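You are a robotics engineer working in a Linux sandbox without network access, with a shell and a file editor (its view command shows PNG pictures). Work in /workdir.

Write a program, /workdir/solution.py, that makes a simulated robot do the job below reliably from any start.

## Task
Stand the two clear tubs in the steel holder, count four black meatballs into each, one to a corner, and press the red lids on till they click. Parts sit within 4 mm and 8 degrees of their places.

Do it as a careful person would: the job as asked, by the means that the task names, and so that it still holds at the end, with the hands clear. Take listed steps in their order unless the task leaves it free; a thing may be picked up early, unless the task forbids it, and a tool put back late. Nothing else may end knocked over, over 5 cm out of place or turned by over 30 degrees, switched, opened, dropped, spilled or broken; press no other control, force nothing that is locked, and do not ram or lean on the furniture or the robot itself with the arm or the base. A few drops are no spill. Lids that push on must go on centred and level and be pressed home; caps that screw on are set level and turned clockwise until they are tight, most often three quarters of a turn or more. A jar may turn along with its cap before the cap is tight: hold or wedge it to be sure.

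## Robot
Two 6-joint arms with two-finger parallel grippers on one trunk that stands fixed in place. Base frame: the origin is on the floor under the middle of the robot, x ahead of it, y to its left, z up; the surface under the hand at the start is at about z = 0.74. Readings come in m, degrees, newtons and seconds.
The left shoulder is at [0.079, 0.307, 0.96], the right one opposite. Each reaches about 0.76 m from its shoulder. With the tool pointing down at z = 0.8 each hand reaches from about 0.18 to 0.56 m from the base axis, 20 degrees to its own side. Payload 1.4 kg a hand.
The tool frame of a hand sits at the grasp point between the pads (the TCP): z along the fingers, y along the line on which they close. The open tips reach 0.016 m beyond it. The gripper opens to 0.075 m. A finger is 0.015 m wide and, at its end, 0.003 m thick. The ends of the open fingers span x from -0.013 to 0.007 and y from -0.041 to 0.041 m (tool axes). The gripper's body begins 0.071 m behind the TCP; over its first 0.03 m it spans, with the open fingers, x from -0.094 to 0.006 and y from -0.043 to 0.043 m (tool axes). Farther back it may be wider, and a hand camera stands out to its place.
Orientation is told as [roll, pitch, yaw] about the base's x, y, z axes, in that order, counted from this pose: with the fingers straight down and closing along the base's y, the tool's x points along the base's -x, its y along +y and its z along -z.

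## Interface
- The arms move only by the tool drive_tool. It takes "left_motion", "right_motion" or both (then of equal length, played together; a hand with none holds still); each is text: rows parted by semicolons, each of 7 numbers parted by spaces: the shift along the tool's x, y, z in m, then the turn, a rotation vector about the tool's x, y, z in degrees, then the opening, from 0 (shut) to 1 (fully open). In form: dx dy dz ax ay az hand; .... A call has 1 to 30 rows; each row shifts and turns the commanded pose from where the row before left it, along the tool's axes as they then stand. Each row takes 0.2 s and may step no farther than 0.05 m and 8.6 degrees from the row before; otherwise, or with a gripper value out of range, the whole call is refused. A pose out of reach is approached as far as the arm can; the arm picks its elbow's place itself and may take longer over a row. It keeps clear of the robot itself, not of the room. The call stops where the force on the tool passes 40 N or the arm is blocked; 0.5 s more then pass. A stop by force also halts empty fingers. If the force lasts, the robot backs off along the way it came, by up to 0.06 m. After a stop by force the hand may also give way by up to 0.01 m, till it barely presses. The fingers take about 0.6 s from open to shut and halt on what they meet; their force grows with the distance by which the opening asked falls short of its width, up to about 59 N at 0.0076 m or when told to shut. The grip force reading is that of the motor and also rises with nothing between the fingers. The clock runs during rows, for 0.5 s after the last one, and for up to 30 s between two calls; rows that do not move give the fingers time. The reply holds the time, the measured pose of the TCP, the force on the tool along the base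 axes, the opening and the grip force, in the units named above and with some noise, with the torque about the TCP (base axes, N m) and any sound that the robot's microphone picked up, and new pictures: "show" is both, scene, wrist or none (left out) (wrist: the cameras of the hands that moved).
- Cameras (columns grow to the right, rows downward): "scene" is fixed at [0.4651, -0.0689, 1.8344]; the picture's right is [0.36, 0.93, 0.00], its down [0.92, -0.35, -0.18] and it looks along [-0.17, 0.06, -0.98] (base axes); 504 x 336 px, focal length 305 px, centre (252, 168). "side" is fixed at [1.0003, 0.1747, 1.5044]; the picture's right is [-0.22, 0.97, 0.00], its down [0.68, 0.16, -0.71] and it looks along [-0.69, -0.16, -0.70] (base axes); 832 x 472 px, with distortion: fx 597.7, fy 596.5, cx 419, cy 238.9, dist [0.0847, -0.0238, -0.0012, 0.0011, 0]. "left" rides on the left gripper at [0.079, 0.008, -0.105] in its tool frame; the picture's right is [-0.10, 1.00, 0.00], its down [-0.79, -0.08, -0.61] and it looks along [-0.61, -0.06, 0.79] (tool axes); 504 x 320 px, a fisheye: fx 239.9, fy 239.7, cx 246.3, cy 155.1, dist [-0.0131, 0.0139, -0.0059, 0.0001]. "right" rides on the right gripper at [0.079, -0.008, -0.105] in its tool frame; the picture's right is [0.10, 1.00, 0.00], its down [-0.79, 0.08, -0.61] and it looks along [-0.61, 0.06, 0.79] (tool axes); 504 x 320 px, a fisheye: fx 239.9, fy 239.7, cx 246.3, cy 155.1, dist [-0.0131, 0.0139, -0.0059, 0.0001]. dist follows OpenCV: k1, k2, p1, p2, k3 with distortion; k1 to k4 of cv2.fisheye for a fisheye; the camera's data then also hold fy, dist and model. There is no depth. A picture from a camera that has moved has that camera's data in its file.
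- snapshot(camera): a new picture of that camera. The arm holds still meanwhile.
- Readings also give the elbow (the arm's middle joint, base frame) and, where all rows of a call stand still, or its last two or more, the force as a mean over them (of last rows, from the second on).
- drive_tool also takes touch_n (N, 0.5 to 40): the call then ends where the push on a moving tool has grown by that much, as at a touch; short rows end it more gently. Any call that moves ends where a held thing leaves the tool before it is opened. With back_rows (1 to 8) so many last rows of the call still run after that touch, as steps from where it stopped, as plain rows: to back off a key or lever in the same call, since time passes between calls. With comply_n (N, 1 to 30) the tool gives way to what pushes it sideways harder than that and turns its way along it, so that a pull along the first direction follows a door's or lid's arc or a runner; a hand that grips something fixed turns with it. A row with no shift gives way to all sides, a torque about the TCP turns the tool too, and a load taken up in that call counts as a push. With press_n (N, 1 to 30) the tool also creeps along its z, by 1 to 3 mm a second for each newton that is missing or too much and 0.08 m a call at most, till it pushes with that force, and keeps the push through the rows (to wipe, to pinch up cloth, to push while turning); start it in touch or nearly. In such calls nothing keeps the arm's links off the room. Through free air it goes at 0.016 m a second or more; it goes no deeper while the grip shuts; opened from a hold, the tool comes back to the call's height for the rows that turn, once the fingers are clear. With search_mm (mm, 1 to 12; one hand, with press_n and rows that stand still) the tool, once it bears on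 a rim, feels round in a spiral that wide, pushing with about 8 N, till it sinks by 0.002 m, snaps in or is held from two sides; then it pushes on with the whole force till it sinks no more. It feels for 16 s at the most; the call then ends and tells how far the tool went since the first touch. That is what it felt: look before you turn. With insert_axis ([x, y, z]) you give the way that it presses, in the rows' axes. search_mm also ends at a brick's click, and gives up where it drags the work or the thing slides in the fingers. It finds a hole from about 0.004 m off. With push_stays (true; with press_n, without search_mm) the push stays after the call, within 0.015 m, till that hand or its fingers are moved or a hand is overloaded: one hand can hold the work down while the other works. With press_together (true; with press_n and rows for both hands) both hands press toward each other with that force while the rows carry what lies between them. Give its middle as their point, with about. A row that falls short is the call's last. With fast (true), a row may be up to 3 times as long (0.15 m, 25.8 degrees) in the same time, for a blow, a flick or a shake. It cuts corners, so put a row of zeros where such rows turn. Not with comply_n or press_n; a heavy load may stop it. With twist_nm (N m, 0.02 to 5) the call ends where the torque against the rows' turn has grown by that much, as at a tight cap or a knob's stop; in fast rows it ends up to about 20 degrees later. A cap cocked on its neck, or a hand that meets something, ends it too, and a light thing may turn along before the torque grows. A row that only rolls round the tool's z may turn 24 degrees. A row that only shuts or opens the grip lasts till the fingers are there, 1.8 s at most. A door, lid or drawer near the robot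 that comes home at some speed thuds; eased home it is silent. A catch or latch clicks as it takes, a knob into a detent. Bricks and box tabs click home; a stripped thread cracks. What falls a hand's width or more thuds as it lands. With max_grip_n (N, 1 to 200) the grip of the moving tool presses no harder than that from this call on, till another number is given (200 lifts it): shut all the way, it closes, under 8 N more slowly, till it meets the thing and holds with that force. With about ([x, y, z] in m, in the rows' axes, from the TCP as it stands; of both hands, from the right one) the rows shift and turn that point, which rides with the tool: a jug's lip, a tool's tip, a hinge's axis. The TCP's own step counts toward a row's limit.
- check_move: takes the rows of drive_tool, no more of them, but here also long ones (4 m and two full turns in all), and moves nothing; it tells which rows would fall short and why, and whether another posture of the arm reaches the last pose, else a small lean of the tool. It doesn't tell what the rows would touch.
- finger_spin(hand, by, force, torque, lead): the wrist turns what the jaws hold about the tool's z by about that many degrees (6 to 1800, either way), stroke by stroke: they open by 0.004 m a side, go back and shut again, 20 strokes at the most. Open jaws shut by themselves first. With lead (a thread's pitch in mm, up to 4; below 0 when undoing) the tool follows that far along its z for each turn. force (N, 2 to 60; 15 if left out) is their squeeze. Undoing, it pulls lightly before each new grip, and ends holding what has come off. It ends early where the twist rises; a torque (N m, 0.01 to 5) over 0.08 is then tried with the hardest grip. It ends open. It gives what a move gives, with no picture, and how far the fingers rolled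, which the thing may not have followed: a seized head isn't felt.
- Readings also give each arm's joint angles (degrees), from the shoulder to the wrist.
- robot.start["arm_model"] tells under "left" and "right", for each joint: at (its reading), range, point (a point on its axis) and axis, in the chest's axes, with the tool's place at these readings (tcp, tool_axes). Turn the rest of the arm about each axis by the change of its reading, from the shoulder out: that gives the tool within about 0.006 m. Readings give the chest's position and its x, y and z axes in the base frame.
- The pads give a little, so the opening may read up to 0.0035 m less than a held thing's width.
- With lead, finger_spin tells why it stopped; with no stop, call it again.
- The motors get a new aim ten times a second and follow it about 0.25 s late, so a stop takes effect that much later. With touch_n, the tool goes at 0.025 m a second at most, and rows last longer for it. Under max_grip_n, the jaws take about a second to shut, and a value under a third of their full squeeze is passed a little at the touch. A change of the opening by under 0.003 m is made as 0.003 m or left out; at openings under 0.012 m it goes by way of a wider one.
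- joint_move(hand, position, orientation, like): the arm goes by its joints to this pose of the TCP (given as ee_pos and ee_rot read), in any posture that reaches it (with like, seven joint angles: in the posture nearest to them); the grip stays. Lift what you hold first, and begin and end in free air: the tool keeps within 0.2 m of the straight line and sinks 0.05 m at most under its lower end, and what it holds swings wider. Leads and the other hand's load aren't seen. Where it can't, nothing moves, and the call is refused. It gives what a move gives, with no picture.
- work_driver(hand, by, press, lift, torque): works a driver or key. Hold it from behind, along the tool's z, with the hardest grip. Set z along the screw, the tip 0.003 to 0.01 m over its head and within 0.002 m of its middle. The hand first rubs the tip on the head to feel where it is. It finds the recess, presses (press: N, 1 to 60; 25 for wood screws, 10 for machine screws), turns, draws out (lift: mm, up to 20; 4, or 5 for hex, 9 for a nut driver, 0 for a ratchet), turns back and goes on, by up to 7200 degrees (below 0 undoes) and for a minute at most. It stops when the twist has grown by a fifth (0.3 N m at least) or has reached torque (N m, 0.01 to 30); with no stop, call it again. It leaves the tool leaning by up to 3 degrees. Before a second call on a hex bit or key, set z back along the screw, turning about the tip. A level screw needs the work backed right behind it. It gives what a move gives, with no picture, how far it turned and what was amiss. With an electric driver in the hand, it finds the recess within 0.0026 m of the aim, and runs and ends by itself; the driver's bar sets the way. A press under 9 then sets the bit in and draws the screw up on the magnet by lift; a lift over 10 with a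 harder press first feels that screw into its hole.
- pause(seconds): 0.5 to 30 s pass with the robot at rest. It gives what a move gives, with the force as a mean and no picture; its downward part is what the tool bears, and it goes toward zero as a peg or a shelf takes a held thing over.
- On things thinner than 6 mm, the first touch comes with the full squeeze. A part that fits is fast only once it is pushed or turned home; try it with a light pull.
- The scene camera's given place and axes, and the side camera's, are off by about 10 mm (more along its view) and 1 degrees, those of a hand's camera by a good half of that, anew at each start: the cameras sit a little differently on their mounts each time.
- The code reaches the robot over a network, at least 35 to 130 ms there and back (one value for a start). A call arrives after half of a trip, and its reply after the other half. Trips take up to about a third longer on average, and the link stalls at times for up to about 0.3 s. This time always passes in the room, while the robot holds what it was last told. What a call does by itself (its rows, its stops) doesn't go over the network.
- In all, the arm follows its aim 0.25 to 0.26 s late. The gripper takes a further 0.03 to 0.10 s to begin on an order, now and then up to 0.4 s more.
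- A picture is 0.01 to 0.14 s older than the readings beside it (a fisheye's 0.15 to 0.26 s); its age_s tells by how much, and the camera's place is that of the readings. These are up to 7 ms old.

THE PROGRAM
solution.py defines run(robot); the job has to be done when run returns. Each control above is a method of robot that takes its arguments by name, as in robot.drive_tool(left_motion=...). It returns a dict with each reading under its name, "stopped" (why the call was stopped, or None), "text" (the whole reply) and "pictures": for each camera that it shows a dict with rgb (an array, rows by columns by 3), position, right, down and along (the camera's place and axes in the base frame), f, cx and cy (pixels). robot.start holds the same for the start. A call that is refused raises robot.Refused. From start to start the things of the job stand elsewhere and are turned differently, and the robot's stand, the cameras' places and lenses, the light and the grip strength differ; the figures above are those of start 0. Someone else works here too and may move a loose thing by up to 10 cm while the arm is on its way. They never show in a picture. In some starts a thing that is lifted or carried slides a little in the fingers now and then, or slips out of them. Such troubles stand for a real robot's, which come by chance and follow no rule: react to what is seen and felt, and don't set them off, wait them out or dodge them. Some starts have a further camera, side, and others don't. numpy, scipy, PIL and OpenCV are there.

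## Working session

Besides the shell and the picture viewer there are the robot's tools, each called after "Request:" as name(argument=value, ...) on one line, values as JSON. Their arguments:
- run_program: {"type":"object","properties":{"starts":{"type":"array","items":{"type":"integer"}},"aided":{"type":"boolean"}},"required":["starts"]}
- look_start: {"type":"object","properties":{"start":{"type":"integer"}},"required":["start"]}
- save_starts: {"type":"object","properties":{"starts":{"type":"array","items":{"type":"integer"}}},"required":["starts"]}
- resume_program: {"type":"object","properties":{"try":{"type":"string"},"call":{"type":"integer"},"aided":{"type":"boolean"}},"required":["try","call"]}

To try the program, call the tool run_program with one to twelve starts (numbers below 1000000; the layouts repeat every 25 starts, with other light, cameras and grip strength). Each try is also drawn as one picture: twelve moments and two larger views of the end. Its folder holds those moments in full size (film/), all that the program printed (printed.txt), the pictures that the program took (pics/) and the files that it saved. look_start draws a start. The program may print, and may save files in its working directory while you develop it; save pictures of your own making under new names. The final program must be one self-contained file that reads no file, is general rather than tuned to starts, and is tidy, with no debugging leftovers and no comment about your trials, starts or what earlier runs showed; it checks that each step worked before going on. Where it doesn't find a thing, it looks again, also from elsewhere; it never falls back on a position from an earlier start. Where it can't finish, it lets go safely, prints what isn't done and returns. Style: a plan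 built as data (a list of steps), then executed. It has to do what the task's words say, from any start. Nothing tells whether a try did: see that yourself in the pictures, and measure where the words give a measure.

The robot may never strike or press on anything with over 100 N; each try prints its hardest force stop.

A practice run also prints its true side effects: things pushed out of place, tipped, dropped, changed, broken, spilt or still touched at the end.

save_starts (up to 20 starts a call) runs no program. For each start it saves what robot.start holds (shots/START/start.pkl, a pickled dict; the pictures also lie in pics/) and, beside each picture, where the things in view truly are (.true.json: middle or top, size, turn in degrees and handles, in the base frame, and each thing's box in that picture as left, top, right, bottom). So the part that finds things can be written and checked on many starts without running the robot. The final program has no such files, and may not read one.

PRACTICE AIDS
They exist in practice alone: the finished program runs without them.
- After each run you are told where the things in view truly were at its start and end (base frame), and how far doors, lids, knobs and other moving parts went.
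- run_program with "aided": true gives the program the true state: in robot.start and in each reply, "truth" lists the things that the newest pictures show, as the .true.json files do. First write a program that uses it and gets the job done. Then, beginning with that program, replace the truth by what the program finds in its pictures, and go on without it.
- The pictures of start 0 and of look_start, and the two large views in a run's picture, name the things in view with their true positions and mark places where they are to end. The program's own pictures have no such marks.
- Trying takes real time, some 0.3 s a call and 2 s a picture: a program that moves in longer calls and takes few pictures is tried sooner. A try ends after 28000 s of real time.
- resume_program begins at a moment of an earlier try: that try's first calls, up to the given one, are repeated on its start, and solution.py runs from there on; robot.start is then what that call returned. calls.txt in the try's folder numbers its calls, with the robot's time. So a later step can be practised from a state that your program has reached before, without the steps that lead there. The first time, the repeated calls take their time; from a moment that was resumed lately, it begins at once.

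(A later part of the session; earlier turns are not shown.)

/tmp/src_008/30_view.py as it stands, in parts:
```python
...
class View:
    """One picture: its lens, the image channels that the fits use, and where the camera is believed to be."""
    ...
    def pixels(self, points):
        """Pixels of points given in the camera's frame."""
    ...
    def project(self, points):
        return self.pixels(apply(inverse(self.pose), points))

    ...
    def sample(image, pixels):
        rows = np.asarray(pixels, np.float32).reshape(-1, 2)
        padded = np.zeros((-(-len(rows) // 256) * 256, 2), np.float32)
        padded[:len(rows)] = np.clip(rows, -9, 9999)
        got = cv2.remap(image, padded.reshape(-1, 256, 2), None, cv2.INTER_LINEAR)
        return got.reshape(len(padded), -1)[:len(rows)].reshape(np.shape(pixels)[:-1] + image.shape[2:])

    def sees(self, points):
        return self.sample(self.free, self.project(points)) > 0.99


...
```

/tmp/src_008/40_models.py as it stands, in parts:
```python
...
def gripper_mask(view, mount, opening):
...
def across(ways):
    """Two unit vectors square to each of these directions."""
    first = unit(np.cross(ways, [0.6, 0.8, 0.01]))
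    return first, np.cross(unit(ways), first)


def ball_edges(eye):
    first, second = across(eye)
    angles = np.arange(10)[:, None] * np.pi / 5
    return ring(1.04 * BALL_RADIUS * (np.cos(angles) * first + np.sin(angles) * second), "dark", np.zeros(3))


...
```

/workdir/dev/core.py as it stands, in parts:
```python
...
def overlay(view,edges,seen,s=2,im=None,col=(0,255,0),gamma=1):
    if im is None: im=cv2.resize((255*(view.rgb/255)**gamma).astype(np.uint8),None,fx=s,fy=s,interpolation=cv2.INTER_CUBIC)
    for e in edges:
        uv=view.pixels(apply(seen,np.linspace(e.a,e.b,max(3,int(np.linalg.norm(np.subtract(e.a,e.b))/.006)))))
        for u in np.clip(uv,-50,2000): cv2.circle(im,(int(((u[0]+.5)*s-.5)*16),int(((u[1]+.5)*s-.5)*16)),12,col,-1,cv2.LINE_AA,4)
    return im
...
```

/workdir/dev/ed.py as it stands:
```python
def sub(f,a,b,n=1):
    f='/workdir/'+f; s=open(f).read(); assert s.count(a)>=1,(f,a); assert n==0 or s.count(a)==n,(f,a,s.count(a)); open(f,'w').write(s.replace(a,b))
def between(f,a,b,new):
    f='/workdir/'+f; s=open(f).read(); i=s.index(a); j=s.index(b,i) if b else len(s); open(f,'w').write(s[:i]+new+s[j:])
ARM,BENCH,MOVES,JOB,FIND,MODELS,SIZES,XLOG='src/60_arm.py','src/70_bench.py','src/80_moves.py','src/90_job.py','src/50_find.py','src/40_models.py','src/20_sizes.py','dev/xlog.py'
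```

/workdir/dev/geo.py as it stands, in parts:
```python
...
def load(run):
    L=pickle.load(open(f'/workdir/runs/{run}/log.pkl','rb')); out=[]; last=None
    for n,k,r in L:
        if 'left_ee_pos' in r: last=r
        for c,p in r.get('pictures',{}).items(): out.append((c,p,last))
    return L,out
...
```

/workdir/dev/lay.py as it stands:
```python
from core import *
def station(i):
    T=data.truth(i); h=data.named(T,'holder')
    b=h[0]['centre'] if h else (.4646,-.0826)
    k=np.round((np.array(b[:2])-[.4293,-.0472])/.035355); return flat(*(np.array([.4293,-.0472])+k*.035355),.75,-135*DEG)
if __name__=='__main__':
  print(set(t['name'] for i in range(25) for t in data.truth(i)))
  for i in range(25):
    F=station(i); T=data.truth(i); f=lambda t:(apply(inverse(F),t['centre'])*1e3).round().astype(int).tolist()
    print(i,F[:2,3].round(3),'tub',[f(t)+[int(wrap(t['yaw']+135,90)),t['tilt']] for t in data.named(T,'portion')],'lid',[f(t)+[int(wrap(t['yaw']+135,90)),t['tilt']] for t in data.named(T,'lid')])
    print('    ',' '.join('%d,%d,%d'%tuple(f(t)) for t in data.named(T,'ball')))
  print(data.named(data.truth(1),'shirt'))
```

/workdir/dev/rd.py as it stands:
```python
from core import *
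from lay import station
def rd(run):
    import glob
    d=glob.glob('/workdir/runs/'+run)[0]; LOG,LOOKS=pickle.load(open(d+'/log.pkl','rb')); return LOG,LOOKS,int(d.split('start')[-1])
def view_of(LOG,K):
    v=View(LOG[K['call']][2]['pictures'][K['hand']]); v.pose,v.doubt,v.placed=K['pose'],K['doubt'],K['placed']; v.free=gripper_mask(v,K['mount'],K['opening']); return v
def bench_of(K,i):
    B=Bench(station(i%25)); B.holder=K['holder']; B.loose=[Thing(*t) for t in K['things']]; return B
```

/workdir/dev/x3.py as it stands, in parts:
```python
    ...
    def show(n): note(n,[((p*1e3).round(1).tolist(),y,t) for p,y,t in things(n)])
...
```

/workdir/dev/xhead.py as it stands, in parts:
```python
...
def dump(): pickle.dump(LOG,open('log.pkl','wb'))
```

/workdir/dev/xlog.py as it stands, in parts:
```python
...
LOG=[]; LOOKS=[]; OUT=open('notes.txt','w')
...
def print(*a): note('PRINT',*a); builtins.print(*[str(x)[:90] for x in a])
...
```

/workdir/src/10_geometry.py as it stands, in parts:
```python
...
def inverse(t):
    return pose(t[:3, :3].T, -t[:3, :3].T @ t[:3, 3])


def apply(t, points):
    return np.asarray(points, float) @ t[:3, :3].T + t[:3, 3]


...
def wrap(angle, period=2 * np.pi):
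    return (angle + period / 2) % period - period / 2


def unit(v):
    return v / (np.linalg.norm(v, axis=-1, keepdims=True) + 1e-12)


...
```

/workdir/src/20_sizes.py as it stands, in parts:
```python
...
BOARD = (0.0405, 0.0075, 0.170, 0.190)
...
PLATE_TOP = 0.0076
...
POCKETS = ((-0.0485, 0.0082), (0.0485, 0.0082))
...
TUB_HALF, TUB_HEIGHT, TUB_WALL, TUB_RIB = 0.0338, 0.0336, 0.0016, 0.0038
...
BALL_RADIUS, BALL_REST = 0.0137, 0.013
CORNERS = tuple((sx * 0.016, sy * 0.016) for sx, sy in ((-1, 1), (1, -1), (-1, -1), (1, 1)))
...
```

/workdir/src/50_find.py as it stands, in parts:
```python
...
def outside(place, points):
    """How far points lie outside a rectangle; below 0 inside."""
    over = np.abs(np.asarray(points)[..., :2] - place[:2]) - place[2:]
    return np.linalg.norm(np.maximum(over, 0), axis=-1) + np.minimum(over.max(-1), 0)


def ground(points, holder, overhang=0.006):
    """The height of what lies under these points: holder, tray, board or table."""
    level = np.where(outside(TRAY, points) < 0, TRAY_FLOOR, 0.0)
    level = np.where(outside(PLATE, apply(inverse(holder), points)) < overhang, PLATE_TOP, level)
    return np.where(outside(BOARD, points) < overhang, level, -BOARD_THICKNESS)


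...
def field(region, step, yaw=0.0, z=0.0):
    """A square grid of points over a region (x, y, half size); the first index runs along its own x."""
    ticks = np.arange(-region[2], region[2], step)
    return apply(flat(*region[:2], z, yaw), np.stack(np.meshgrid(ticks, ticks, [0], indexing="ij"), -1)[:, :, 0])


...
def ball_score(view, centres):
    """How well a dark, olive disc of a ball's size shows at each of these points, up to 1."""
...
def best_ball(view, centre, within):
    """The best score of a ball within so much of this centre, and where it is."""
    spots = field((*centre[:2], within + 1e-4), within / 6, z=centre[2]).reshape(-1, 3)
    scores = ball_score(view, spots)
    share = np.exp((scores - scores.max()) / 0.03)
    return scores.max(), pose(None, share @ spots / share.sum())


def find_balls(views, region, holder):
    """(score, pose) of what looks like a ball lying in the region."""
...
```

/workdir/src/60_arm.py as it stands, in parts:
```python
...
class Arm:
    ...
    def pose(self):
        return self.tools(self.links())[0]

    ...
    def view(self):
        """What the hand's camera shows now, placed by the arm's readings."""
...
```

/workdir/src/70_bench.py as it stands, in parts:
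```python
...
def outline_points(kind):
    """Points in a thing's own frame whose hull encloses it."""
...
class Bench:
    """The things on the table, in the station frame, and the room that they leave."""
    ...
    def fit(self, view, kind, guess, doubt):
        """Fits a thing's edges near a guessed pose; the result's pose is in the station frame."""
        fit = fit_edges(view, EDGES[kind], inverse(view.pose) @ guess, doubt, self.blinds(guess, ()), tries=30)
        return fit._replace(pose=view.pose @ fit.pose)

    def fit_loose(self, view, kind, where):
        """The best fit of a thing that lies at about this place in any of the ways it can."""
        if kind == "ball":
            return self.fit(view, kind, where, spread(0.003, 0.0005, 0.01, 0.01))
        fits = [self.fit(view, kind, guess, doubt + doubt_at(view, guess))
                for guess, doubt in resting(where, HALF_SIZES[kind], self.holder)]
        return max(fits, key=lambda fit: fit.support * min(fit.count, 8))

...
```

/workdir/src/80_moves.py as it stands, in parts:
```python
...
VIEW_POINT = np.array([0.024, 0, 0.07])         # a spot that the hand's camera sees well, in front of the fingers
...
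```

```bash
cd /workdir/dev; cat > /tmp/pk.py <<'E'
import sys; sys.path.insert(0,'/workdir/dev')
from rd import *
import glob,collections
np.set_printoptions(precision=1,suppress=True,linewidth=220)
for d in sorted(glob.glob('/workdir/runs/0*')):
    try: LOG,LOOKS,s=rd(d.split('/')[-1])
    except Exception as e: continue
    Fi=inverse(station(s%25)); C=collections.Counter()
    for n,k,r in LOG:
        T=r.get('truth') or []; H=[t for t in T if 'holder' in t['name']]
        for t in T:
            if H and 'portion' in t['name'] and abs(t['centre'][2]-.775)<.0006 and not t.get('tilt'):
                p=(apply(Fi,t['centre'])-apply(Fi,H[0]['centre']))[:2]*1e3
                if abs(p[1]-8)<5 and abs(abs(p[0])-48)<5: C[tuple(p.round(1).tolist())+(round(wrap(t['yaw']-H[0]['yaw'],90)),)]+=1
    print(d[-12:],[k for k,v in C.most_common(9) if v>2])
E
python /tmp/pk.py; cat ../src/50_find.py
```

```text
/007_start16 []
/008_start16 [(48.1, 8.5, 0), (48.8, 9.2, 0), (-46.7, 8.5, -1), (-46.7, 8.5, 0), (48.1, 8.5, -1), (-47.4, 7.8, 0), (-46.7, 7.1, 0), (-48.8, 7.8, 0), (-47.4, 7.8, -1)]
010_start101 [(-48.1, 9.9, 0), (-47.4, 9.2, 0), (-46.7, 9.9, 0)]
010_start113 []
012_start102 [(-46.7, 7.1, 0), (48.1, 8.5, 1), (-48.8, 9.2, 0), (48.8, 9.2, 1), (-48.1, 8.5, 0), (-48.1, 7.1, 0), (49.5, 7.1, 0), (48.8, 7.8, 0), (48.8, 7.8, -1)]
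012_start103 []
012_start126 [(-48.8, 9.2, 0), (47.4, 9.2, 1), (46.7, 8.5, 0), (-48.1, 8.5, 0), (-48.8, 7.8, 0), (47.4, 7.8, 0), (-49.5, 8.5, 0), (47.4, 9.2, 0), (47.4, 7.8, -1)]
012_start138 []
013_start102 [(48.1, 8.5, 1), (-46.7, 7.1, 0), (-48.1, 7.1, 0), (-48.8, 9.2, 0), (-46.0, 9.2, 0), (-48.1, 8.5, 0), (-46.7, 8.5, 0)]
# ---------------------------------------------------------------- finding things in a picture

def red_mask(view, level=0.35):
    return (view.red > level * view.light) & (view.red > 14) & (view.free > 0)


def label_ends(view, z):
    """The pixels at both ends of each red patch that has about the shape of the holder's label at height z."""
    patches, count = ndimage.label(ndimage.binary_closing(red_mask(view, 0.15), np.ones((3, 3))))
    found = []
    for index in np.flatnonzero(np.bincount(patches.ravel())[1:] > 25) + 1:
        spots = view.on_plane(view.grid[patches == index], z)
        corners = cv2.boxPoints(cv2.minAreaRect(spots[:, :2].astype(np.float32)))
        sides = np.linalg.norm(corners - np.roll(corners, -1, 0), axis=1)
        corners = np.roll(corners, -sides[:2].argmin(), 0)
        if 0.7 < sides.max() / (2 * LABEL[2]) < 1.35 and 0.35 < sides.min() / (2 * LABEL[3]) < 1.9:
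            found.append(view.project([[*corners[:2].mean(0), z], [*corners[2:].mean(0), z]]))
    return found


def pin_to_label(view, seen, doubt, ends):
    """The holder's pose in the camera's frame, its doubt and the surprise, once the label's ends lie at these pixels."""
    points = np.array([[LABEL[0] + side * LABEL[2], LABEL[1], PLATE_TOP] for side in (1, -1)])
    motion = np.zeros(6)
    for _ in range(4):
        uv = [view.pixels(apply(seen @ nudge(motion + 1e-5 * d), points)).ravel() for d in np.eye(7, 6, -1)]
        slope = (np.array(uv[1:]) - uv[0]).T / 1e-5
        gain = doubt @ slope.T @ np.linalg.inv(slope @ doubt @ slope.T + 2.5 ** 2 * np.eye(4))
        motion = gain @ (ends.ravel() - uv[0] + slope @ motion)
    return seen @ nudge(motion), doubt - gain @ slope @ doubt, motion @ np.linalg.solve(doubt, motion)


def mount_doubt(view):
    """The doubt of a fixed camera's pose as it is told, as that of a small motion of the base frame."""
    about = carry_over(view.pose)
    return about @ spread(0.008, 0.02, 1.1, 1.1) @ about.T


def doubt_at(view, where):
    """The doubt of the view's pose, as that of a small motion of a thing that it shows."""
    back = carry_over(inverse(where))
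    return back @ view.doubt @ back.T


def find_holder(view, level, model):
    """The pose of the holder, standing at this level, and the fit of the model round it; None where it isn't seen."""
    found = []
    for ends in label_ends(view, level + PLATE_TOP):
        for pair in (ends, ends[::-1]):
            first, second = view.on_plane(pair, level + PLATE_TOP)
            guess = flat(*(first + second)[:2] / 2, level, np.arctan2(*(first - second)[1::-1])) @ flat(0, -LABEL[1], 0)
            doubt = doubt_at(view, guess) + spread(0.008, 0.001, 0.1, 5)
            seen, doubt, _ = pin_to_label(view, inverse(view.pose) @ guess, doubt, pair)
            fit = fit_edges(view, model, seen, doubt, holder_boxes(), tries=150)
            if fit.count > 15 and fit.support > 0.55:
                found.append((flat(*view.on_plane(view.pixels(fit.pose[:3, 3]), level), yaw_of(view.pose @ fit.pose)), fit))
    return max(found, key=lambda pair: pair[1].score, default=None)


def outside(place, points):
    """How far points lie outside a rectangle; below 0 inside."""
    over = np.abs(np.asarray(points)[..., :2] - place[:2]) - place[2:]
    return np.linalg.norm(np.maximum(over, 0), axis=-1) + np.minimum(over.max(-1), 0)


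def ground(points, holder, overhang=0.006):
    """The height of what lies under these points: holder, tray, board or table."""
    level = np.where(outside(TRAY, points) < 0, TRAY_FLOOR, 0.0)
    level = np.where(outside(PLATE, apply(inverse(holder), points)) < overhang, PLATE_TOP, level)
    return np.where(outside(BOARD, points) < overhang, level, -BOARD_THICKNESS)


def resting(where, half, holder):
    """(pose, doubt) of each way in which a square thing may lie at about this place.

    It lies level, or askew on the holder or the tray, or tipped over the board's edge.
    """
    middle, out = where[:3, 3], outside(BOARD, where[:3, 3])
    level, doubt = flat(*middle[:2], ground(middle, holder, 0.015), yaw_of(where)), spread(0.005, 0.0007, 0.5, 4)
    ways, corners = [(level, doubt)], apply(level, square(0, 0, half, half, 0))
    if min(outside(PLATE, apply(inverse(holder), corners)).min(), outside(TRAY, corners).min()) < -0.003:
        ways.append((flat(*middle[:2], 0.013, yaw_of(where)), spread(0.006, 0.005, 8, 5)))
    if not -0.012 < out < 1.5 * half:
        return ways
    axis = (np.abs(middle[:2] - BOARD[:2]) - BOARD[2:]).argmax()
    outward = np.eye(3)[axis] * np.sign(middle[axis] - BOARD[axis])
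    edge = np.r_[middle[:2], 0] - out * outward
    beyond = ((corners - edge) @ outward).max()
    tip = turn(np.cross(UP, outward) * np.arcsin(BOARD_THICKNESS / max(beyond, 0.025)))
    return ways + [(pose(tip, edge - tip @ edge) @ flat(*middle[:2], 0, yaw_of(where)), doubt)]


def field(region, step, yaw=0.0, z=0.0):
    """A square grid of points over a region (x, y, half size); the first index runs along its own x."""
    ticks = np.arange(-region[2], region[2], step)
    return apply(flat(*region[:2], z, yaw), np.stack(np.meshgrid(ticks, ticks, [0], indexing="ij"), -1)[:, :, 0])


def peaks(score, least):
    return np.argwhere((score == ndimage.maximum_filter(score, 5)) & (score > least))


def distance(first, second):
    return np.linalg.norm(first[:2, 3] - second[:2, 3])


def thin_out(found, apart):
    """The best of (score, pose) pairs, no two of them nearer than apart."""
    kept = []
    for score, where in sorted(found, key=lambda pair: -pair[0])[:400]:
        if all(distance(where, other) > apart for _, other in kept):
            kept.append((score, where))
    return kept


def ball_score(view, centres):
    """How well a dark, olive disc of a ball's size shows at each of these points, up to 1."""
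    local = apply(inverse(view.pose), centres)
    middle = view.pixels(local)[..., None, :]
    first, second = (view.pixels(local + BALL_RADIUS * way)[..., None, :] - middle for way in across(local))
    angles = np.arange(14)[:, None] * np.pi / 7
    spokes = np.cos(angles) * first + np.sin(angles) * second
    channels = cv2.GaussianBlur(np.dstack([np.log(view.value + 8), view.tint, view.red / (view.light + 15)]), (0, 0), 0.6)
    core, inner, outer = (view.sample(channels, middle + share * spokes) for share in (0.4, 0.72, 1.27))
    clear = view.sample(view.free, middle + 1.27 * spokes) > 0.99
    contrast = np.tanh((outer[..., 0] - np.maximum(inner[..., 0], np.median(core[..., 0], -1)[..., None])) / 0.35)
    outline = (contrast * clear).sum(-1) / np.maximum(clear.sum(-1), 10)
    olive = np.median(np.concatenate([core[..., 1], inner[..., 1]], -1), -1)
    colour = 6 * np.clip(olive - np.median(outer[..., 1], -1), -0.01, 0.045) + 3 * np.clip(olive, -0.02, 0.03) - 0.36
    return outline + colour - 3 * np.maximum(np.median(core[..., 2], -1) - 0.1, 0)


def best_ball(view, centre, within):
    """The best score of a ball within so much of this centre, and where it is."""
    spots = field((*centre[:2], within + 1e-4), within / 6, z=centre[2]).reshape(-1, 3)
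    scores = ball_score(view, spots)
    share = np.exp((scores - scores.max()) / 0.03)
    return scores.max(), pose(None, share @ spots / share.sum())


def find_balls(views, region, holder):
    """(score, pose) of what looks like a ball lying in the region."""
    spots, found = field(region, 0.003), []
    spots[..., 2] = ground(spots, holder) + BALL_REST
    for view in views:
        wanted = view.sees(spots) & (np.abs(outside(BOARD, spots) - 0.006) > 0.003)
        score = np.zeros(wanted.shape)
        score[wanted] = ball_score(view, spots[wanted]) if wanted.any() else 0
        steep = -unit(spots - view.eye)[..., 2]
        for i, j in peaks(score, 0.3):
            best, where = best_ball(view, spots[i, j], 0.003)
            found.append((best - 0.5 * max(0.8 - steep[i, j], 0) * (len(views) > 1), where))
    return thin_out([pair for pair in found if pair[0] > 0.35], 0.005)


def tub_score(view, region, yaw, step):
    """How much each point of the turned field looks like the middle of an upright tub turned by yaw."""
    half, length, total = round(TUB_HALF / step), int(0.052 / step) | 1, 0
    plain = view.free * (cv2.dilate(red_mask(view, 0.25).astype(np.float32), np.ones((5, 5))) == 0)
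    both = cv2.GaussianBlur(np.dstack([view.tint, np.log(view.light + 16)]), (0, 0), 0.7)
    levels = [view.project(field(region, step, yaw, z)) for z in (0.001, TUB_HEIGHT)]
    layers = [(view.sample(both, pixels), view.sample(plain, pixels) > 0.99) for pixels in levels]
    ways = unit(field(region, step, yaw) - view.eye) @ turn([0, 0, yaw])

    def lines(layer, axis, order, blur, usual, glare):
        """Faint steps or ridges across the axis, averaged along a wall's length."""
        image, clear = layer
        change = ndimage.gaussian_filter1d(image, blur, axis=axis, order=order) / usual
        change = np.tanh(change) / (1 + (change[..., 1:] / glare) ** 2) * ndimage.minimum_filter1d(clear, 5, axis=axis)[..., None]
        return ndimage.uniform_filter1d(change, length, axis=1 - axis)

    for axis in (0, 1):
        slopes = [lines(layer, axis, 1, 0.8, [0.003, 0.006], 12) for layer in layers]
        for side in (1, -1):
            low, high = (np.roll(side * slope, -side * half, axis) for slope in slopes)
            far = np.tanh(np.roll(side * ways[..., axis], -side * half, axis) / 0.1)[..., None]
            outer, inner = np.where(far > 0, high, low), np.abs(far) * np.where(far > 0, low, high)
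            total = total - outer[..., 0] + 0.6 * inner[..., 0] + 0.5 * np.abs(outer[..., 1]) + 0.3 * np.abs(inner[..., 1])
        rib = lines(layers[0], axis, 2, 1.0, [0.0015, 0.003], 18)
        total = total - rib[..., 0] + np.abs(rib[..., 1])
    return total / 8


def lid_score(view, region, yaw, step):
    """How much each point of the turned field looks like the middle of a lid turned by yaw."""
    pixels = view.project(field(region, step, yaw, LID_PLATE))
    red = view.sample(red_mask(view).astype(np.float32), pixels)
    free = view.sample(view.free, pixels)
    sizes = [int((2 * LID_HALF + more) / step) | 1 for more in (-0.004, 0.008, 0.022)]
    red_in, plain_in, plain_near, plain_far, free_near, free_far = (
        cv2.boxFilter(image, -1, (sizes[k],) * 2, normalize=False) / sizes[0] ** 2
        for image, k in ((red, 0), (free - red, 0), (free - red, 1), (free - red, 2), (free, 1), (free, 2)))
    ringed = (plain_far - plain_near) / np.maximum(free_far - free_near, 0.2)
    return (0.7 * np.minimum(red_in / 0.6, 1) + 0.3 * red_in) * (0.4 + 0.6 * ringed) - 2 * plain_in


def find_squares(views, region, score, least, step=0.002):
    """(score, pose) of the places and turns at which the score, taken over the views, peaks."""
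    found, wide = [], (*region[:2], region[2] + 0.05)
    for yaw in np.arange(0, 90, 6) * DEG:
        spots = field(wide, step, yaw)
        weights = [cv2.blur(view.sees(spots).astype(np.float32), (35, 35)) for view in views]
        total = sum(score(view, wide, yaw, step) * weight for view, weight in zip(views, weights))
        total = total / np.maximum(sum(weights), 0.5) * (np.linalg.norm(spots[..., :2] - region[:2], axis=-1) < region[2])
        found += [(total[i, j], flat(*spots[i, j], yaw)) for i, j in peaks(total, least)]
    return thin_out(found, 0.05)


def find(kind, views, region, holder):
    if kind == "ball":
        return find_balls(views, region, holder)
    return find_squares(views, region, *((tub_score, 0.4) if kind == "tub" else (lid_score, 0.6)))
```

```bash
cd /workdir/dev; cat core.py | head -20; cat > ballset.py <<'E'
from rd import *
import glob
S=[]
for d in sorted(glob.glob('/workdir/runs/0*')):
    try: LOG,LOOKS,s=rd(d.split('/')[-1])
    except Exception as e: continue
    if not LOOKS or 'truth' not in LOOKS[0] or 'mount' not in LOOKS[0]: continue
    n=0
    for K in LOOKS:
        if not K['placed'] or K['held'] or not K['truth']: continue
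        eye=K['pose'][:3,3]; B=[t[1] for t in K['truth'] if 'ball' in t[0]]
        if not any(np.linalg.norm(b-K['tool'][:3,3])<.085 for b in B): continue
        v=view_of(LOG,K)
        near=[b for b in B if np.linalg.norm(b-eye)<.23 and v.sees(b+outline_points('ball')*.6).all() and -unit(b-eye)[2]>.45]
        if near: S.append(dict(run=d[-12:],call=K['call'],pic={k:x for k,x in LOG[K['call']][2]['pictures'][K['hand']].items()},pose=K['pose'],doubt=K['doubt'],mount=K['mount'],opening=K['opening'],balls=near,all=B,tool=K['tool'])); n+=1
    print(d[-12:],n)
pickle.dump(S,open('/tmp/ballset.pkl','wb'))
E
OMP_NUM_THREADS=1 python ballset.py
cat > t_ball2.py <<'E'
from rd import *
import sys
np.set_printoptions(precision=1,suppress=True,linewidth=220)
S=pickle.load(open('/tmp/ballset.pkl','rb'))
def views():
    for s in S:
        v=View(s['pic']); v.pose,v.doubt=s['pose'],s['doubt']; v.free=gripper_mask(v,s['mount'],s['opening']); yield s,v
def in_tub(b): return abs(b[1]-.0084)<.03 and abs(abs(b[0])-.048)<.03 and b[2]>.018
def outline_score(view,centres,a=.12,back=.5,tang=1.0):
    local=apply(inverse(view.pose),centres); middle=view.pixels(local)[...,None,:]
    first,second=(view.pixels(local+BALL_RADIUS*way)[...,None,:]-middle for way in across(local))
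    angles=np.arange(28)[:,None]*np.pi/14
    spokes=np.cos(angles)*first+np.sin(angles)*second
    im=np.log(view.value+8); g=np.dstack([ndimage.gaussian_filter(im,.9,order=o) for o in((0,1),(1,0))])
    out=unit(spokes); best=0
    for share in (.95,1,1.05):
        s=view.sample(g,middle+share*spokes); r=(s*out).sum(-1); t=np.abs(s[...,0]*out[...,1]-s[...,1]*out[...,0])
        best=np.maximum(best,np.tanh(np.maximum(np.maximum(r,-back*r)-tang*t,0)/a))
    clear=view.sample(view.free,middle+1.1*spokes)>.99
    return (best*clear).sum(-1)/np.maximum(clear.sum(-1),20)
if __name__=='__main__':
    B=Bench(np.eye(4)); E={}
    for s,v in views():
        for b in s['balls']:
            if in_tub(b): continue
            if np.linalg.norm(b-s['tool'][:3,3])>.11: continue
            f=[(sc,w) for sc,w in find_balls([v],(*b[:2],.025),np.eye(4)) if np.linalg.norm(w[:2,3]-b[:2])<.02]
            if not f: E.setdefault('miss',[]).append((s['run'],s['call'],b*1e3)); continue
            sc,w=max(f,key=lambda p:p[0]); fit=B.fit_loose(v,'ball',w)
            res={'blob':w[:3,3],'old':fit.pose[:3,3]}
            spots=field((*w[:2,3],.014),.0008,z=w[2,3]).reshape(-1,3); bs=ball_score(v,spots)
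            for a,back,tang in((.05,.5,1),(.05,.5,2),(.025,.5,2),(.1,.5,2),(.05,0,2)):
                o=outline_score(v,spots,a,back,tang)
                for wb in (0,.5):
                    t=o+wb*bs; sh=np.exp((t-t.max())/.02); res[(a,back,tang,wb)]=sh@spots/sh.sum()
            for k,p in res.items(): E.setdefault(k,[]).append((np.linalg.norm((p-b)[:2])*1e3,s['run'],s['call']))
    print('miss',E.pop('miss',[]))
    for k,e in E.items():
        x=np.array([q[0] for q in e]); print(k,len(x),'med %.2f 90%% %.2f'%(np.median(x),np.percentile(x,90)),'>3.5:',(x>3.5).sum(),[(round(q[0],1),q[1][-3:],q[2]) for q in sorted(e)[::-1][:5]])
E
time OMP_NUM_THREADS=1 python t_ball2.py
```

```text
import glob as _g, pickle, sys
for _f in sorted(_g.glob('/workdir/src/[0-9]*.py')): exec(compile(open(_f).read(),_f,'exec'))
import geo, data
from geo import save, load
np.set_printoptions(precision=2,suppress=True,linewidth=200)
U=np.array([1e3,1e3,1e3,57.3,57.3,57.3])
def tool_of(r,h): return geo.tool(r,h)
def overlay(view,edges,seen,s=2,im=None,col=(0,255,0),gamma=1):
    if im is None: im=cv2.resize((255*(view.rgb/255)**gamma).astype(np.uint8),None,fx=s,fy=s,interpolation=cv2.INTER_CUBIC)
    for e in edges:
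        uv=view.pixels(apply(seen,np.linspace(e.a,e.b,max(3,int(np.linalg.norm(np.subtract(e.a,e.b))/.006)))))
        for u in np.clip(uv,-50,2000): cv2.circle(im,(int(((u[0]+.5)*s-.5)*16),int(((u[1]+.5)*s-.5)*16)),12,col,-1,cv2.LINE_AA,4)
    return im
def bundle(items,make,par,psig,iters=5,tries=20):
    """items: dict(view,seen,doubt,boxes,mask,...); make(par,item,eye)->edges"""
    par0=par.copy()
    for it in range(iters):
        H=np.diag(1/psig**2); g=(par0-par)/psig**2; sup=[]; rs=[]; G={}
        for I in items:
            v=I['view']; m=I.get('mask',v.free); bx=I['boxes'](par) if 'boxes' in I else ()Traceback (most recent call last):
  File "/workdir/dev/ballset.py", line 12, in <module>
    if not any(np.linalg.norm(b-K['tool'][:3,3])<.085 for b in B): continue
           ~~~^^^^^^^^^^^^^^^^^^^^^^^^^^^^^^^^^^^^^^^^^^^^^^^^^^^
  File "/workdir/dev/ballset.py", line 12, in <genexpr>
    if not any(np.linalg.norm(b-K['tool'][:3,3])<.085 for b in B): continue
                                ~^^^^^^^^
KeyError: 'tool'
Traceback (most recent call last):
  File "/workdir/dev/t_ball2.py", line 4, in <module>
    S=pickle.load(open('/tmp/ballset.pkl','rb'))
                  ~~~~^^^^^^^^^^^^^^^^^^^^^^^^^
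FileNotFoundError: [Errno 2] No such file or directory: '/tmp/ballset.pkl'

real	0m0.626s
user	0m0.538s
sys	0m0.088s
```

```bash
cd /workdir/dev; sed -i "s/    n=0$/    n=0\n    for K in LOOKS: K.setdefault('tool',K['pose']@inverse(K['mount']))/" ballset.py; OMP_NUM_THREADS=1 python ballset.py;  time OMP_NUM_THREADS=1 python t_ball2.py
```

```text
/008_start16 26
010_start101 12
010_start113 1
012_start102 33
012_start126 39
012_start138 13
013_start102 0
miss [('010_start113', 226, array([ 27.9, 147.6,  14. ]))]
blob 126 med 2.47 90% 8.91 >3.5: 42 [(np.float64(17.6), '102', 129), (np.float64(17.4), 't16', 138), (np.float64(16.9), '138', 166), (np.float64(12.4), '126', 157), (np.float64(12.3), '102', 141)]
old 126 med 1.89 90% 4.95 >3.5: 16 [(np.float64(15.6), '126', 189), (np.float64(14.5), '126', 188), (np.float64(13.2), 't16', 138), (np.float64(13.2), '102', 129), (np.float64(12.4), '138', 166)]
(0.05, 0.5, 1, 0) 126 med 1.73 90% 2.95 >3.5: 7 [(np.float64(12.7), 't16', 138), (np.float64(9.4), '102', 129), (np.float64(5.2), '138', 166), (np.float64(4.0), 't16', 111), (np.float64(3.9), 't16', 151)]
(0.05, 0.5, 1, 0.5) 126 med 1.39 90% 2.70 >3.5: 6 [(np.float64(14.1), '102', 129), (np.float64(13.0), 't16', 138), (np.float64(10.6), '102', 141), (np.float64(6.5), '138', 166), (np.float64(5.8), 't16', 110)]
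(0.05, 0.5, 2, 0) 126 med 1.74 90% 2.82 >3.5: 7 [(np.float64(13.1), '102', 129), (np.float64(12.9), 't16', 138), (np.float64(5.4), '138', 166), (np.float64(4.1), 't16', 111), (np.float64(3.8), 't16', 151)]
(0.05, 0.5, 2, 0.5) 126 med 1.48 90% 2.45 >3.5: 5 [(np.float64(14.1), '102', 129), (np.float64(13.2), 't16', 138), (np.float64(10.2), '102', 141), (np.float64(6.3), '138', 166), (np.float64(5.4), 't16', 110)]
(0.025, 0.5, 2, 0) 126 med 1.70 90% 3.04 >3.5: 5 [(np.float64(13.0), 't16', 138), (np.float64(5.9), '102', 129), (np.float64(5.9), '138', 166), (np.float64(4.0), 't16', 151), (np.float64(3.7), '102', 142)]
(0.025, 0.5, 2, 0.5) 126 med 1.45 90% 2.68 >3.5: 9 [(np.float64(15.1), '102', 129), (np.float64(13.3), 't16', 138), (np.float64(10.5), '102', 141), (np.float64(6.9), '138', 166), (np.float64(6.0), 't16', 110)]
(0.1, 0.5, 2, 0) 126 med 1.75 90% 2.82 >3.5: 7 [(np.float64(13.6), '102', 129), (np.float64(12.5), 't16', 138), (np.float64(5.1), '138', 166), (np.float64(3.6), '126', 138), (np.float64(3.6), 't16', 111)]
(0.1, 0.5, 2, 0.5) 126 med 1.44 90% 2.53 >3.5: 6 [(np.float64(13.7), '102', 129), (np.float64(12.8), 't16', 138), (np.float64(10.1), '102', 141), (np.float64(5.8), '138', 166), (np.float64(5.4), 't16', 110)]
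(0.05, 0, 2, 0) 126 med 1.66 90% 2.66 >3.5: 5 [(np.float64(13.7), '102', 129), (np.float64(13.1), 't16', 138), (np.float64(4.9), '138', 166), (np.float64(3.7), 't16', 110), (np.float64(3.6), '102', 142)]
(0.05, 0, 2, 0.5) 126 med 1.48 90% 2.75 >3.5: 7 [(np.float64(14.1), '102', 129), (np.float64(13.2), 't16', 138), (np.float64(10.3), '102', 141), (np.float64(6.3), '138', 166), (np.float64(5.3), 't16', 110)]
real	0m28.883s
user	0m28.446s
sys	0m0.428s
```

```bash
cd /workdir/dev; cat > /tmp/bv.py <<'E'
import sys; sys.path.insert(0,'/workdir/dev')
from t_ball2 import *
ims=[]
for s,v in views():
    if (s['run'][-3:],s['call']) not in(('102',129),('t16',138),('138',166),('102',141),('t16',110),('126',189)): continue
    worst=None
    for b in s['balls']:
        if in_tub(b) or np.linalg.norm(b-s['tool'][:3,3])>.11: continue
        f=[(sc,w) for sc,w in find_balls([v],(*b[:2],.025),np.eye(4)) if np.linalg.norm(w[:2,3]-b[:2])<.02]
        sc,w=max(f,key=lambda p:p[0]); e=np.linalg.norm(w[:2,3]-b[:2])
        if worst is None or e>worst[0]: worst=(e,b,w,sc)
    e,b,w,sc=worst
    spots=field((*b[:2],.022),.0008,z=b[2]); o=outline_score(v,spots.reshape(-1,3),.035,.5,2).reshape(spots.shape[:2]); bs=ball_score(v,spots)
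    i=np.unravel_index(o.argmax(),o.shape)
    print(s['run'],s['call'],b*1e3,'blob',w[:3,3]*1e3,'%.2f'%sc,'blob at truth %.2f'%best_ball(v,b,.002)[0],'outline max %.2f'%o.max(),(spots[i]-b)*1e3,'at truth %.2f'%o[25:31,25:31].max())
    im=overlay(v,ball_edges(v.eye-b),inverse(v.pose)@pose(None,b),4,gamma=.7); im=overlay(v,ball_edges(v.eye-b),inverse(v.pose)@w,4,im,(255,0,0))
    c=(v.project(b)*4).astype(int); im=np.pad(im,((200,200),(200,200),(0,0)))[c[1]+10:c[1]+390,c[0]+10:c[0]+390]
    ims.append(im[:,:,::-1])
cv2.imwrite('/tmp/show.png',np.vstack([np.hstack(ims[:3]),np.hstack(ims[3:6])]))
E
OMP_NUM_THREADS=1 python /tmp/bv.py
```

```text
/008_start16 110 [-149.8  -47.     3. ] blob [-142.7  -48.5    3. ] 0.81 blob at truth 0.26 outline max 0.85 [ 5.2 -1.2  0. ] at truth 0.83
/008_start16 138 [-149.8  -47.     3. ] blob [-132.5  -47.4   13. ] 0.87 blob at truth 0.47 outline max 0.86 [ 2.8 -0.4  0. ] at truth 0.86
012_start102 129 [-103.2  170.8   14. ] blob [-86.9 177.6  14. ] 0.86 blob at truth 0.31 outline max 0.88 [-2.   2.8  0. ] at truth 0.85
012_start102 141 [-94.7 173.6  14. ] blob [-84.  179.7  14. ] 0.83 blob at truth 0.42 outline max 0.77 [-1.2  2.8  0. ] at truth 0.76
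012_start126 189 [-84.8  91.6  14. ] blob [-73.   91.2  14. ] 0.68 blob at truth 0.50 outline max 0.90 [-2.  -0.4  0. ] at truth 0.90
012_start138 166 [-158. -102.    2.] blob [-168.4 -115.3    3. ] 0.82 blob at truth 0.69 outline max 0.96 [-1.2 -4.4  0. ] at truth 0.95
```

View /tmp/show.png

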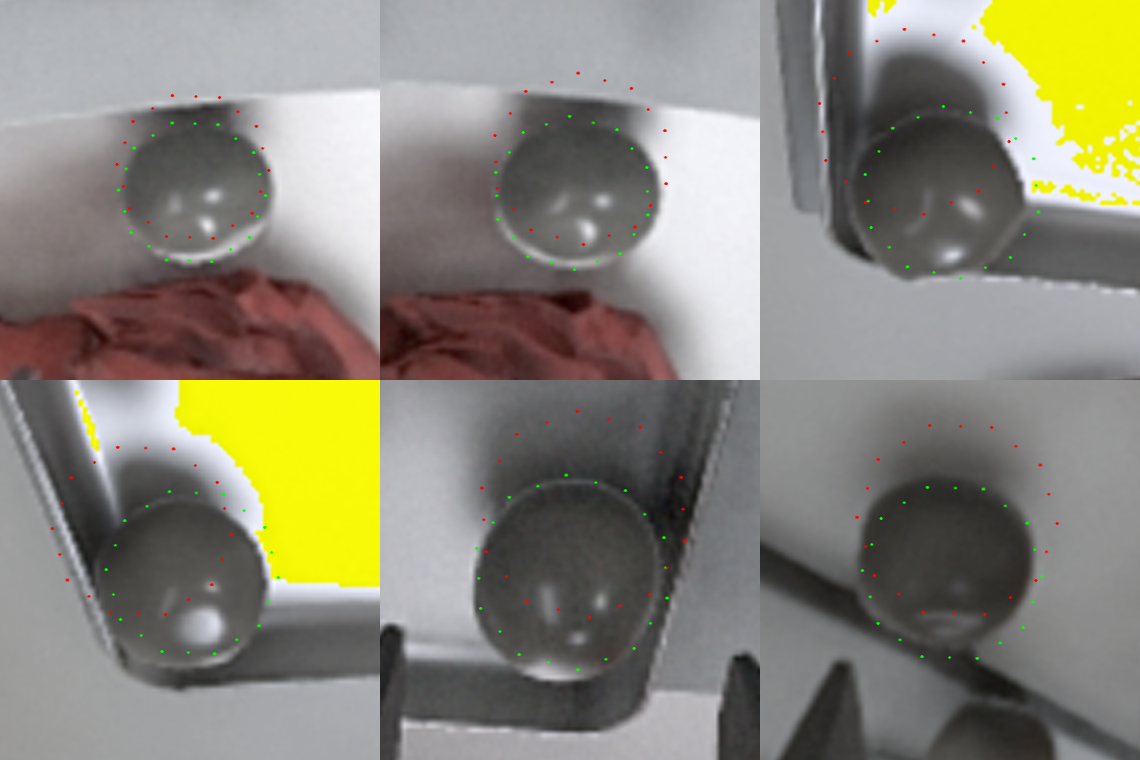

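```bash
cd /workdir/dev; python - <<'E'
from ed import *
between(FIND,'def ball_score(view, centres):','def find_balls(','''def ball_spokes(view, centres, count):
    """For a ball at each of these points: its middle in the picture, and the ways from there to its outline."""
    local = apply(inverse(view.pose), centres)
    middle = view.pixels(local)[..., None, :]
    first, second = (view.pixels(local + BALL_RADIUS * way)[..., None, :] - middle for way in across(local))
    angles = np.arange(count)[:, None] * 2 * np.pi / count
    return middle, np.cos(angles) * first + np.sin(angles) * second


def ball_score(view, centres):
    """How well a dark, olive disc of a ball's size shows at each of these points, up to 1."""
    middle, spokes = ball_spokes(view, centres, 14)
    channels = cv2.GaussianBlur(np.dstack([np.log(view.value + 8), view.tint, view.red / (view.light + 15)]), (0, 0), 0.6)
    core, inner, outer = (view.sample(channels, middle + share * spokes) for share in (0.4, 0.72, 1.27))
    clear = view.sample(view.free, middle + 1.27 * spokes) > 0.99
    contrast = np.tanh((outer[..., 0] - np.maximum(inner[..., 0], np.median(core[..., 0], -1)[..., None])) / 0.35)
    outline = (contrast * clear).sum(-1) / np.maximum(clear.sum(-1), 10)
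    olive = np.median(np.concatenate([core[..., 1], inner[..., 1]], -1), -1)
    colour = 6 * np.clip(olive - np.median(outer[..., 1], -1), -0.01, 0.045) + 3 * np.clip(olive, -0.02, 0.03) - 0.36
    return outline + colour - 3 * np.maximum(np.median(core[..., 2], -1) - 0.1, 0)


def circle_score(view, centres):
    """How much of a ball's outline shows as a crisp, round edge at each of these points. Unlike a disc, shadows have none."""
    middle, spokes = ball_spokes(view, centres, 28)
    slopes = np.dstack([ndimage.gaussian_filter(np.log(view.value + 8), 0.9, order=order) for order in ((0, 1), (1, 0))])
    out, crisp = unit(spokes), 0
    for share in (0.95, 1, 1.05):
        slope = view.sample(slopes, middle + share * spokes)
        outward, sideways = (slope * out).sum(-1), np.abs(slope[..., 0] * out[..., 1] - slope[..., 1] * out[..., 0])
        crisp = np.maximum(crisp, np.tanh((np.maximum(outward, -outward / 2) - 2 * sideways) / 0.05))
    clear = view.sample(view.free, middle + 1.1 * spokes) > 0.99
    return (crisp * clear).sum(-1) / np.maximum(clear.sum(-1), 20)


def near_ball(view, centres):
    """The score of a ball at each of these points in a close view."""
    return circle_score(view, centres) + 0.2 * ball_score(view, centres)


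def best_ball(view, centre, within, score=ball_score):
    """The best score of a ball within so much of this centre, and where it is."""
    spots = field((*centre[:2], within + 1e-4), within / 6, z=centre[2]).reshape(-1, 3)
    scores = score(view, spots)
    share = np.exp((scores - scores.max()) / 0.03)
    return scores.max(), pose(None, share @ spots / share.sum())


def trace_ball(view, centre, holder):
    """The score and pose of the loose ball whose outline a close view shows best round this centre."""
    spots = field((*centre[:2], 0.02), 0.0013).reshape(-1, 3)
    spots = spots[np.abs(outside(BOARD, spots) - 0.006) > 0.004]
    spots[:, 2] = ground(spots, holder) + BALL_REST
    return best_ball(view, spots[near_ball(view, spots).argmax()], 0.002, near_ball)


''')
E
cat > t_ball3.py <<'E'
from t_ball2 import S,views,in_tub
from rd import *
np.set_printoptions(precision=2,suppress=True,linewidth=220)
P=[];N=[];I=np.eye(4); missed=[]
for s,v in views():
    A=np.array(s['all']); got=[]
    for sc,w in sorted(find_balls([v],(*s['tool'][:2,3],.12),I),key=lambda p:-p[0])[:16]:
        if abs(w[1,3]-.0084)<.04 and abs(abs(w[0,3])-.048)<.04: continue
        t,p=trace_ball(v,w[:3,3],I); ray=unit(p[:3,3]-v.eye); d=np.linalg.norm(np.cross(A-v.eye,ray),axis=1); e=np.linalg.norm(A[d.argmin(),:2]-p[:2,3])
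        (P if d.min()<.006 else N).append((t,sc,e*1e3,-ray[2],np.linalg.norm(p[:3,3]-v.eye),s['run'][-3:],s['call'],(p[:3,3]*1e3).round().tolist()))
t=np.array([p[0] for p in P]); print('pos',len(P),np.percentile(t,[0,2,5,20,50]))
for p in sorted(P)[:6]: print('  ',np.array(p[:5]),p[5:])
print('neg',len(N))
for p in sorted(N)[::-1][:12]: print('  ',np.array(p[:5]),p[5:])
Q=[p for p in P if p[3]>.62 and p[4]<.22]; e=np.array([p[2] for p in Q]); print('err',np.percentile(e,[50,90,98,100]))
for p in sorted(Q,key=lambda p:-p[2])[:6]: print('  ',np.array(p[:5]),p[5:])
# in tubs
import glob
F=[];Z=[]
for d in sorted(glob.glob('/workdir/runs/0*')):
    try: LOG,LOOKS,s=rd(d.split('/')[-1])
    except Exception as e: continue
    for K in LOOKS:
        if not K.get('truth') or K['held'] or not K['placed'] or 'mount' not in K: continue
        tool=K['pose']@inverse(K['mount']); vp=apply(tool,VIEW_POINT)
        for x,y in POCKETS:
            if np.linalg.norm(vp-[x,y,.0226])>.012 or not any('portion' in t[0] and np.linalg.norm(t[1]-[x,y,.025])<.006 for t in K['truth']): continue
            v=view_of(LOG,K); B=np.array([t[1] for t in K['truth'] if 'ball' in t[0]]+[[9,9,9]])
            for c in CORNERS:
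                cell=np.array([x+c[0],y+c[1],PLATE_TOP+TUB_WALL+BALL_REST]); dd=np.linalg.norm(B-cell,axis=1)
                r=[best_ball(v,cell,.007,f) for f in (ball_score,circle_score,near_ball)]
                (F if dd.min()<.01 else Z).append([q[0] for q in r]+[z for q in r for z in (q[1][:2,3]-B[dd.argmin(),:2])*1e3])
F,Z=np.array(F),np.array(Z); print('filled',len(F),np.percentile(F[:,:3],[0,5,50],axis=0).T.tolist()); print('empty',len(Z),np.percentile(Z[:,:3],[50,95,100],axis=0).T.round(2).tolist()); print('err mean',F[:,3:].mean(0),'sd',F[:,3:].std(0))
E
time OMP_NUM_THREADS=1 python t_ball3.py
```

```text
pos 275 [0.57 0.7  0.78 0.91 1.05]
   [0.57 0.43 2.75 0.76 0.18] ('t16', 51, [169.0, 176.0, 13.0])
   [0.6  0.56 0.24 0.68 0.15] ('138', 98, [140.0, -8.0, 13.0])
   [0.65 0.73 7.88 0.58 0.18] ('102', 117, [-96.0, 167.0, 14.0])
   [0.65 0.68 1.61 0.56 0.18] ('102', 117, [-102.0, 171.0, 14.0])
   [0.68 0.61 4.05 0.65 0.28] ('101', 89, [16.0, 159.0, 14.0])
   [ 0.68  0.63 28.71  0.39  0.28] ('138', 157, [-101.0, -29.0, 21.0])
neg 25
   [0.78 0.83 9.47 0.73 0.16] ('102', 141, [-86.0, 178.0, 14.0])
   [0.76 0.88 9.14 0.6  0.22] ('138', 97, [3.0, 90.0, 14.0])
   [ 0.75  0.44 12.41  0.74  0.15] ('102', 141, [-83.0, 177.0, 14.0])
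   [ 0.57  0.8  37.59  0.81  0.09] ('t16', 139, [-63.0, -44.0, 21.0])
   [ 0.48  0.58 67.18  0.84  0.1 ] ('102', 142, [-28.0, 183.0, 14.0])
   [ 0.47  0.43 34.31  0.57  0.18] ('138', 98, [28.0, 88.0, 14.0])
   [ 0.46  0.43 29.44  0.68  0.15] ('102', 117, [-105.0, 90.0, 14.0])
   [  0.44   0.39 128.47   0.77   0.21] ('102', 43, [-92.0, -16.0, 21.0])
   [ 0.41  0.35 31.16  0.75  0.17] ('102', 116, [-108.0, 90.0, 14.0])
   [ 0.4   0.41 83.8   0.65  0.18] ('102', 141, [-105.0, 90.0, 14.0])
   [ 0.38  0.54 59.53  0.49  0.2 ] ('102', 142, [-140.0, 135.0, 3.0])
   [ 0.38  0.49 30.77  0.89  0.16] ('138', 141, [101.0, 44.0, 21.0])
err [1.63 2.66 3.43 4.91]
   [0.94 0.81 4.91 0.69 0.18] ('t16', 110, [-145.0, -48.0, 3.0])
   [0.93 0.77 4.9  0.69 0.18] ('t16', 110, [-145.0, -48.0, 3.0])
   [1.18 0.98 3.93 0.74 0.19] ('126', 75, [-37.0, 227.0, 3.0])
   [0.84 0.58 3.52 0.72 0.17] ('t16', 151, [-68.0, 171.0, 14.0])
   [0.76 0.65 3.38 0.77 0.21] ('102', 43, [-33.0, 156.0, 14.0])
   [0.97 0.87 3.34 0.74 0.17] ('t16', 138, [-147.0, -48.0, 3.0])
filled 105 [[0.4196670481136867, 0.4811626025608608, 0.7355051040649414], [0.6693845107956368, 0.7665718234620869, 0.9307589874284423], [0.7821154566552734, 0.8560427181697337, 1.0477266894593082]]
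empty 75 [[-0.44, -0.24, -0.13], [0.25, 0.34, 0.36], [0.13, 0.21, 0.25]]
err mean [-0.1   0.28 -0.46  0.2  -0.45  0.19] sd [1.58 1.53 0.72 0.72 0.72 0.76]
real	0m42.501s
user	0m40.072s
sys	0m2.316s
```

```bash
cd /workdir/dev; cat drops.py; OMP_NUM_THREADS=1 python drops.py '012*' | cut -c1-200
```

```text
from rd import *
def incell(T,near):
    tb=min((t for t in T if 'portion' in t['name']),key=lambda t:np.linalg.norm(np.subtract(t['centre'],near)),default=None)
    if not tb: return None,[]
    F=flat(*tb['centre'][:2],tb['centre'][2]-.0168,(wrap(tb['yaw']+135,90)-135)*DEG)
    return F,[(apply(inverse(F),t['centre'])*1e3,t) for t in T if 'ball' in t['name'] and np.abs(apply(inverse(F),t['centre'])[:2]).max()<.035]
def drops(run):
    LOG,LOOKS,i=rd(run); out=[]
    for c,(n,k,r) in enumerate(LOG):
        h='right' if 'right_motion' in k else 'left'
        if k.get('max_grip_n')==200 and .022<LOG[c-1][2].get(h+'_gripper_width',0)<.0305 and LOG[c-1][2][h+'_grasp_force']>3:
            F,B=incell(LOG[c-1][2].get('truth') or [],r[h+'_ee_pos'])
            B=[b for b in B if b[0][2]>30]
            if not B: continue
            p=B[0][0]; S=[]
            for d in(0,1,2):
                A=incell(LOG[c+d][2]['truth'],r[h+'_ee_pos'])[1]; S.append(min(A,key=lambda b:np.linalg.norm(b[0][:2]-p[:2])) if A else (np.zeros(3),{'tilt':0}))
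            R=F[:3,:3].T@tool_of(r,h)[:3,:3]; s=np.sign(p[:2])
            out.append((i,c,p*[*s,1],[x[0]*[*s,1] for x in S],R[:2,1]*s,np.degrees(np.arccos(-R[2,2])),B[0][1]['tilt'],S[-1][1]['tilt'],r[h+'_gripper_width']-LOG[c-1][2][h+'_gripper_width']))
    return out
if __name__=='__main__':
    np.set_printoptions(precision=1)
    for o in drops(sys.argv[1]): print(o[1],o[2],'->',*o[3],'y',o[4],'lean %d'%o[5],o[6],o[7])
```

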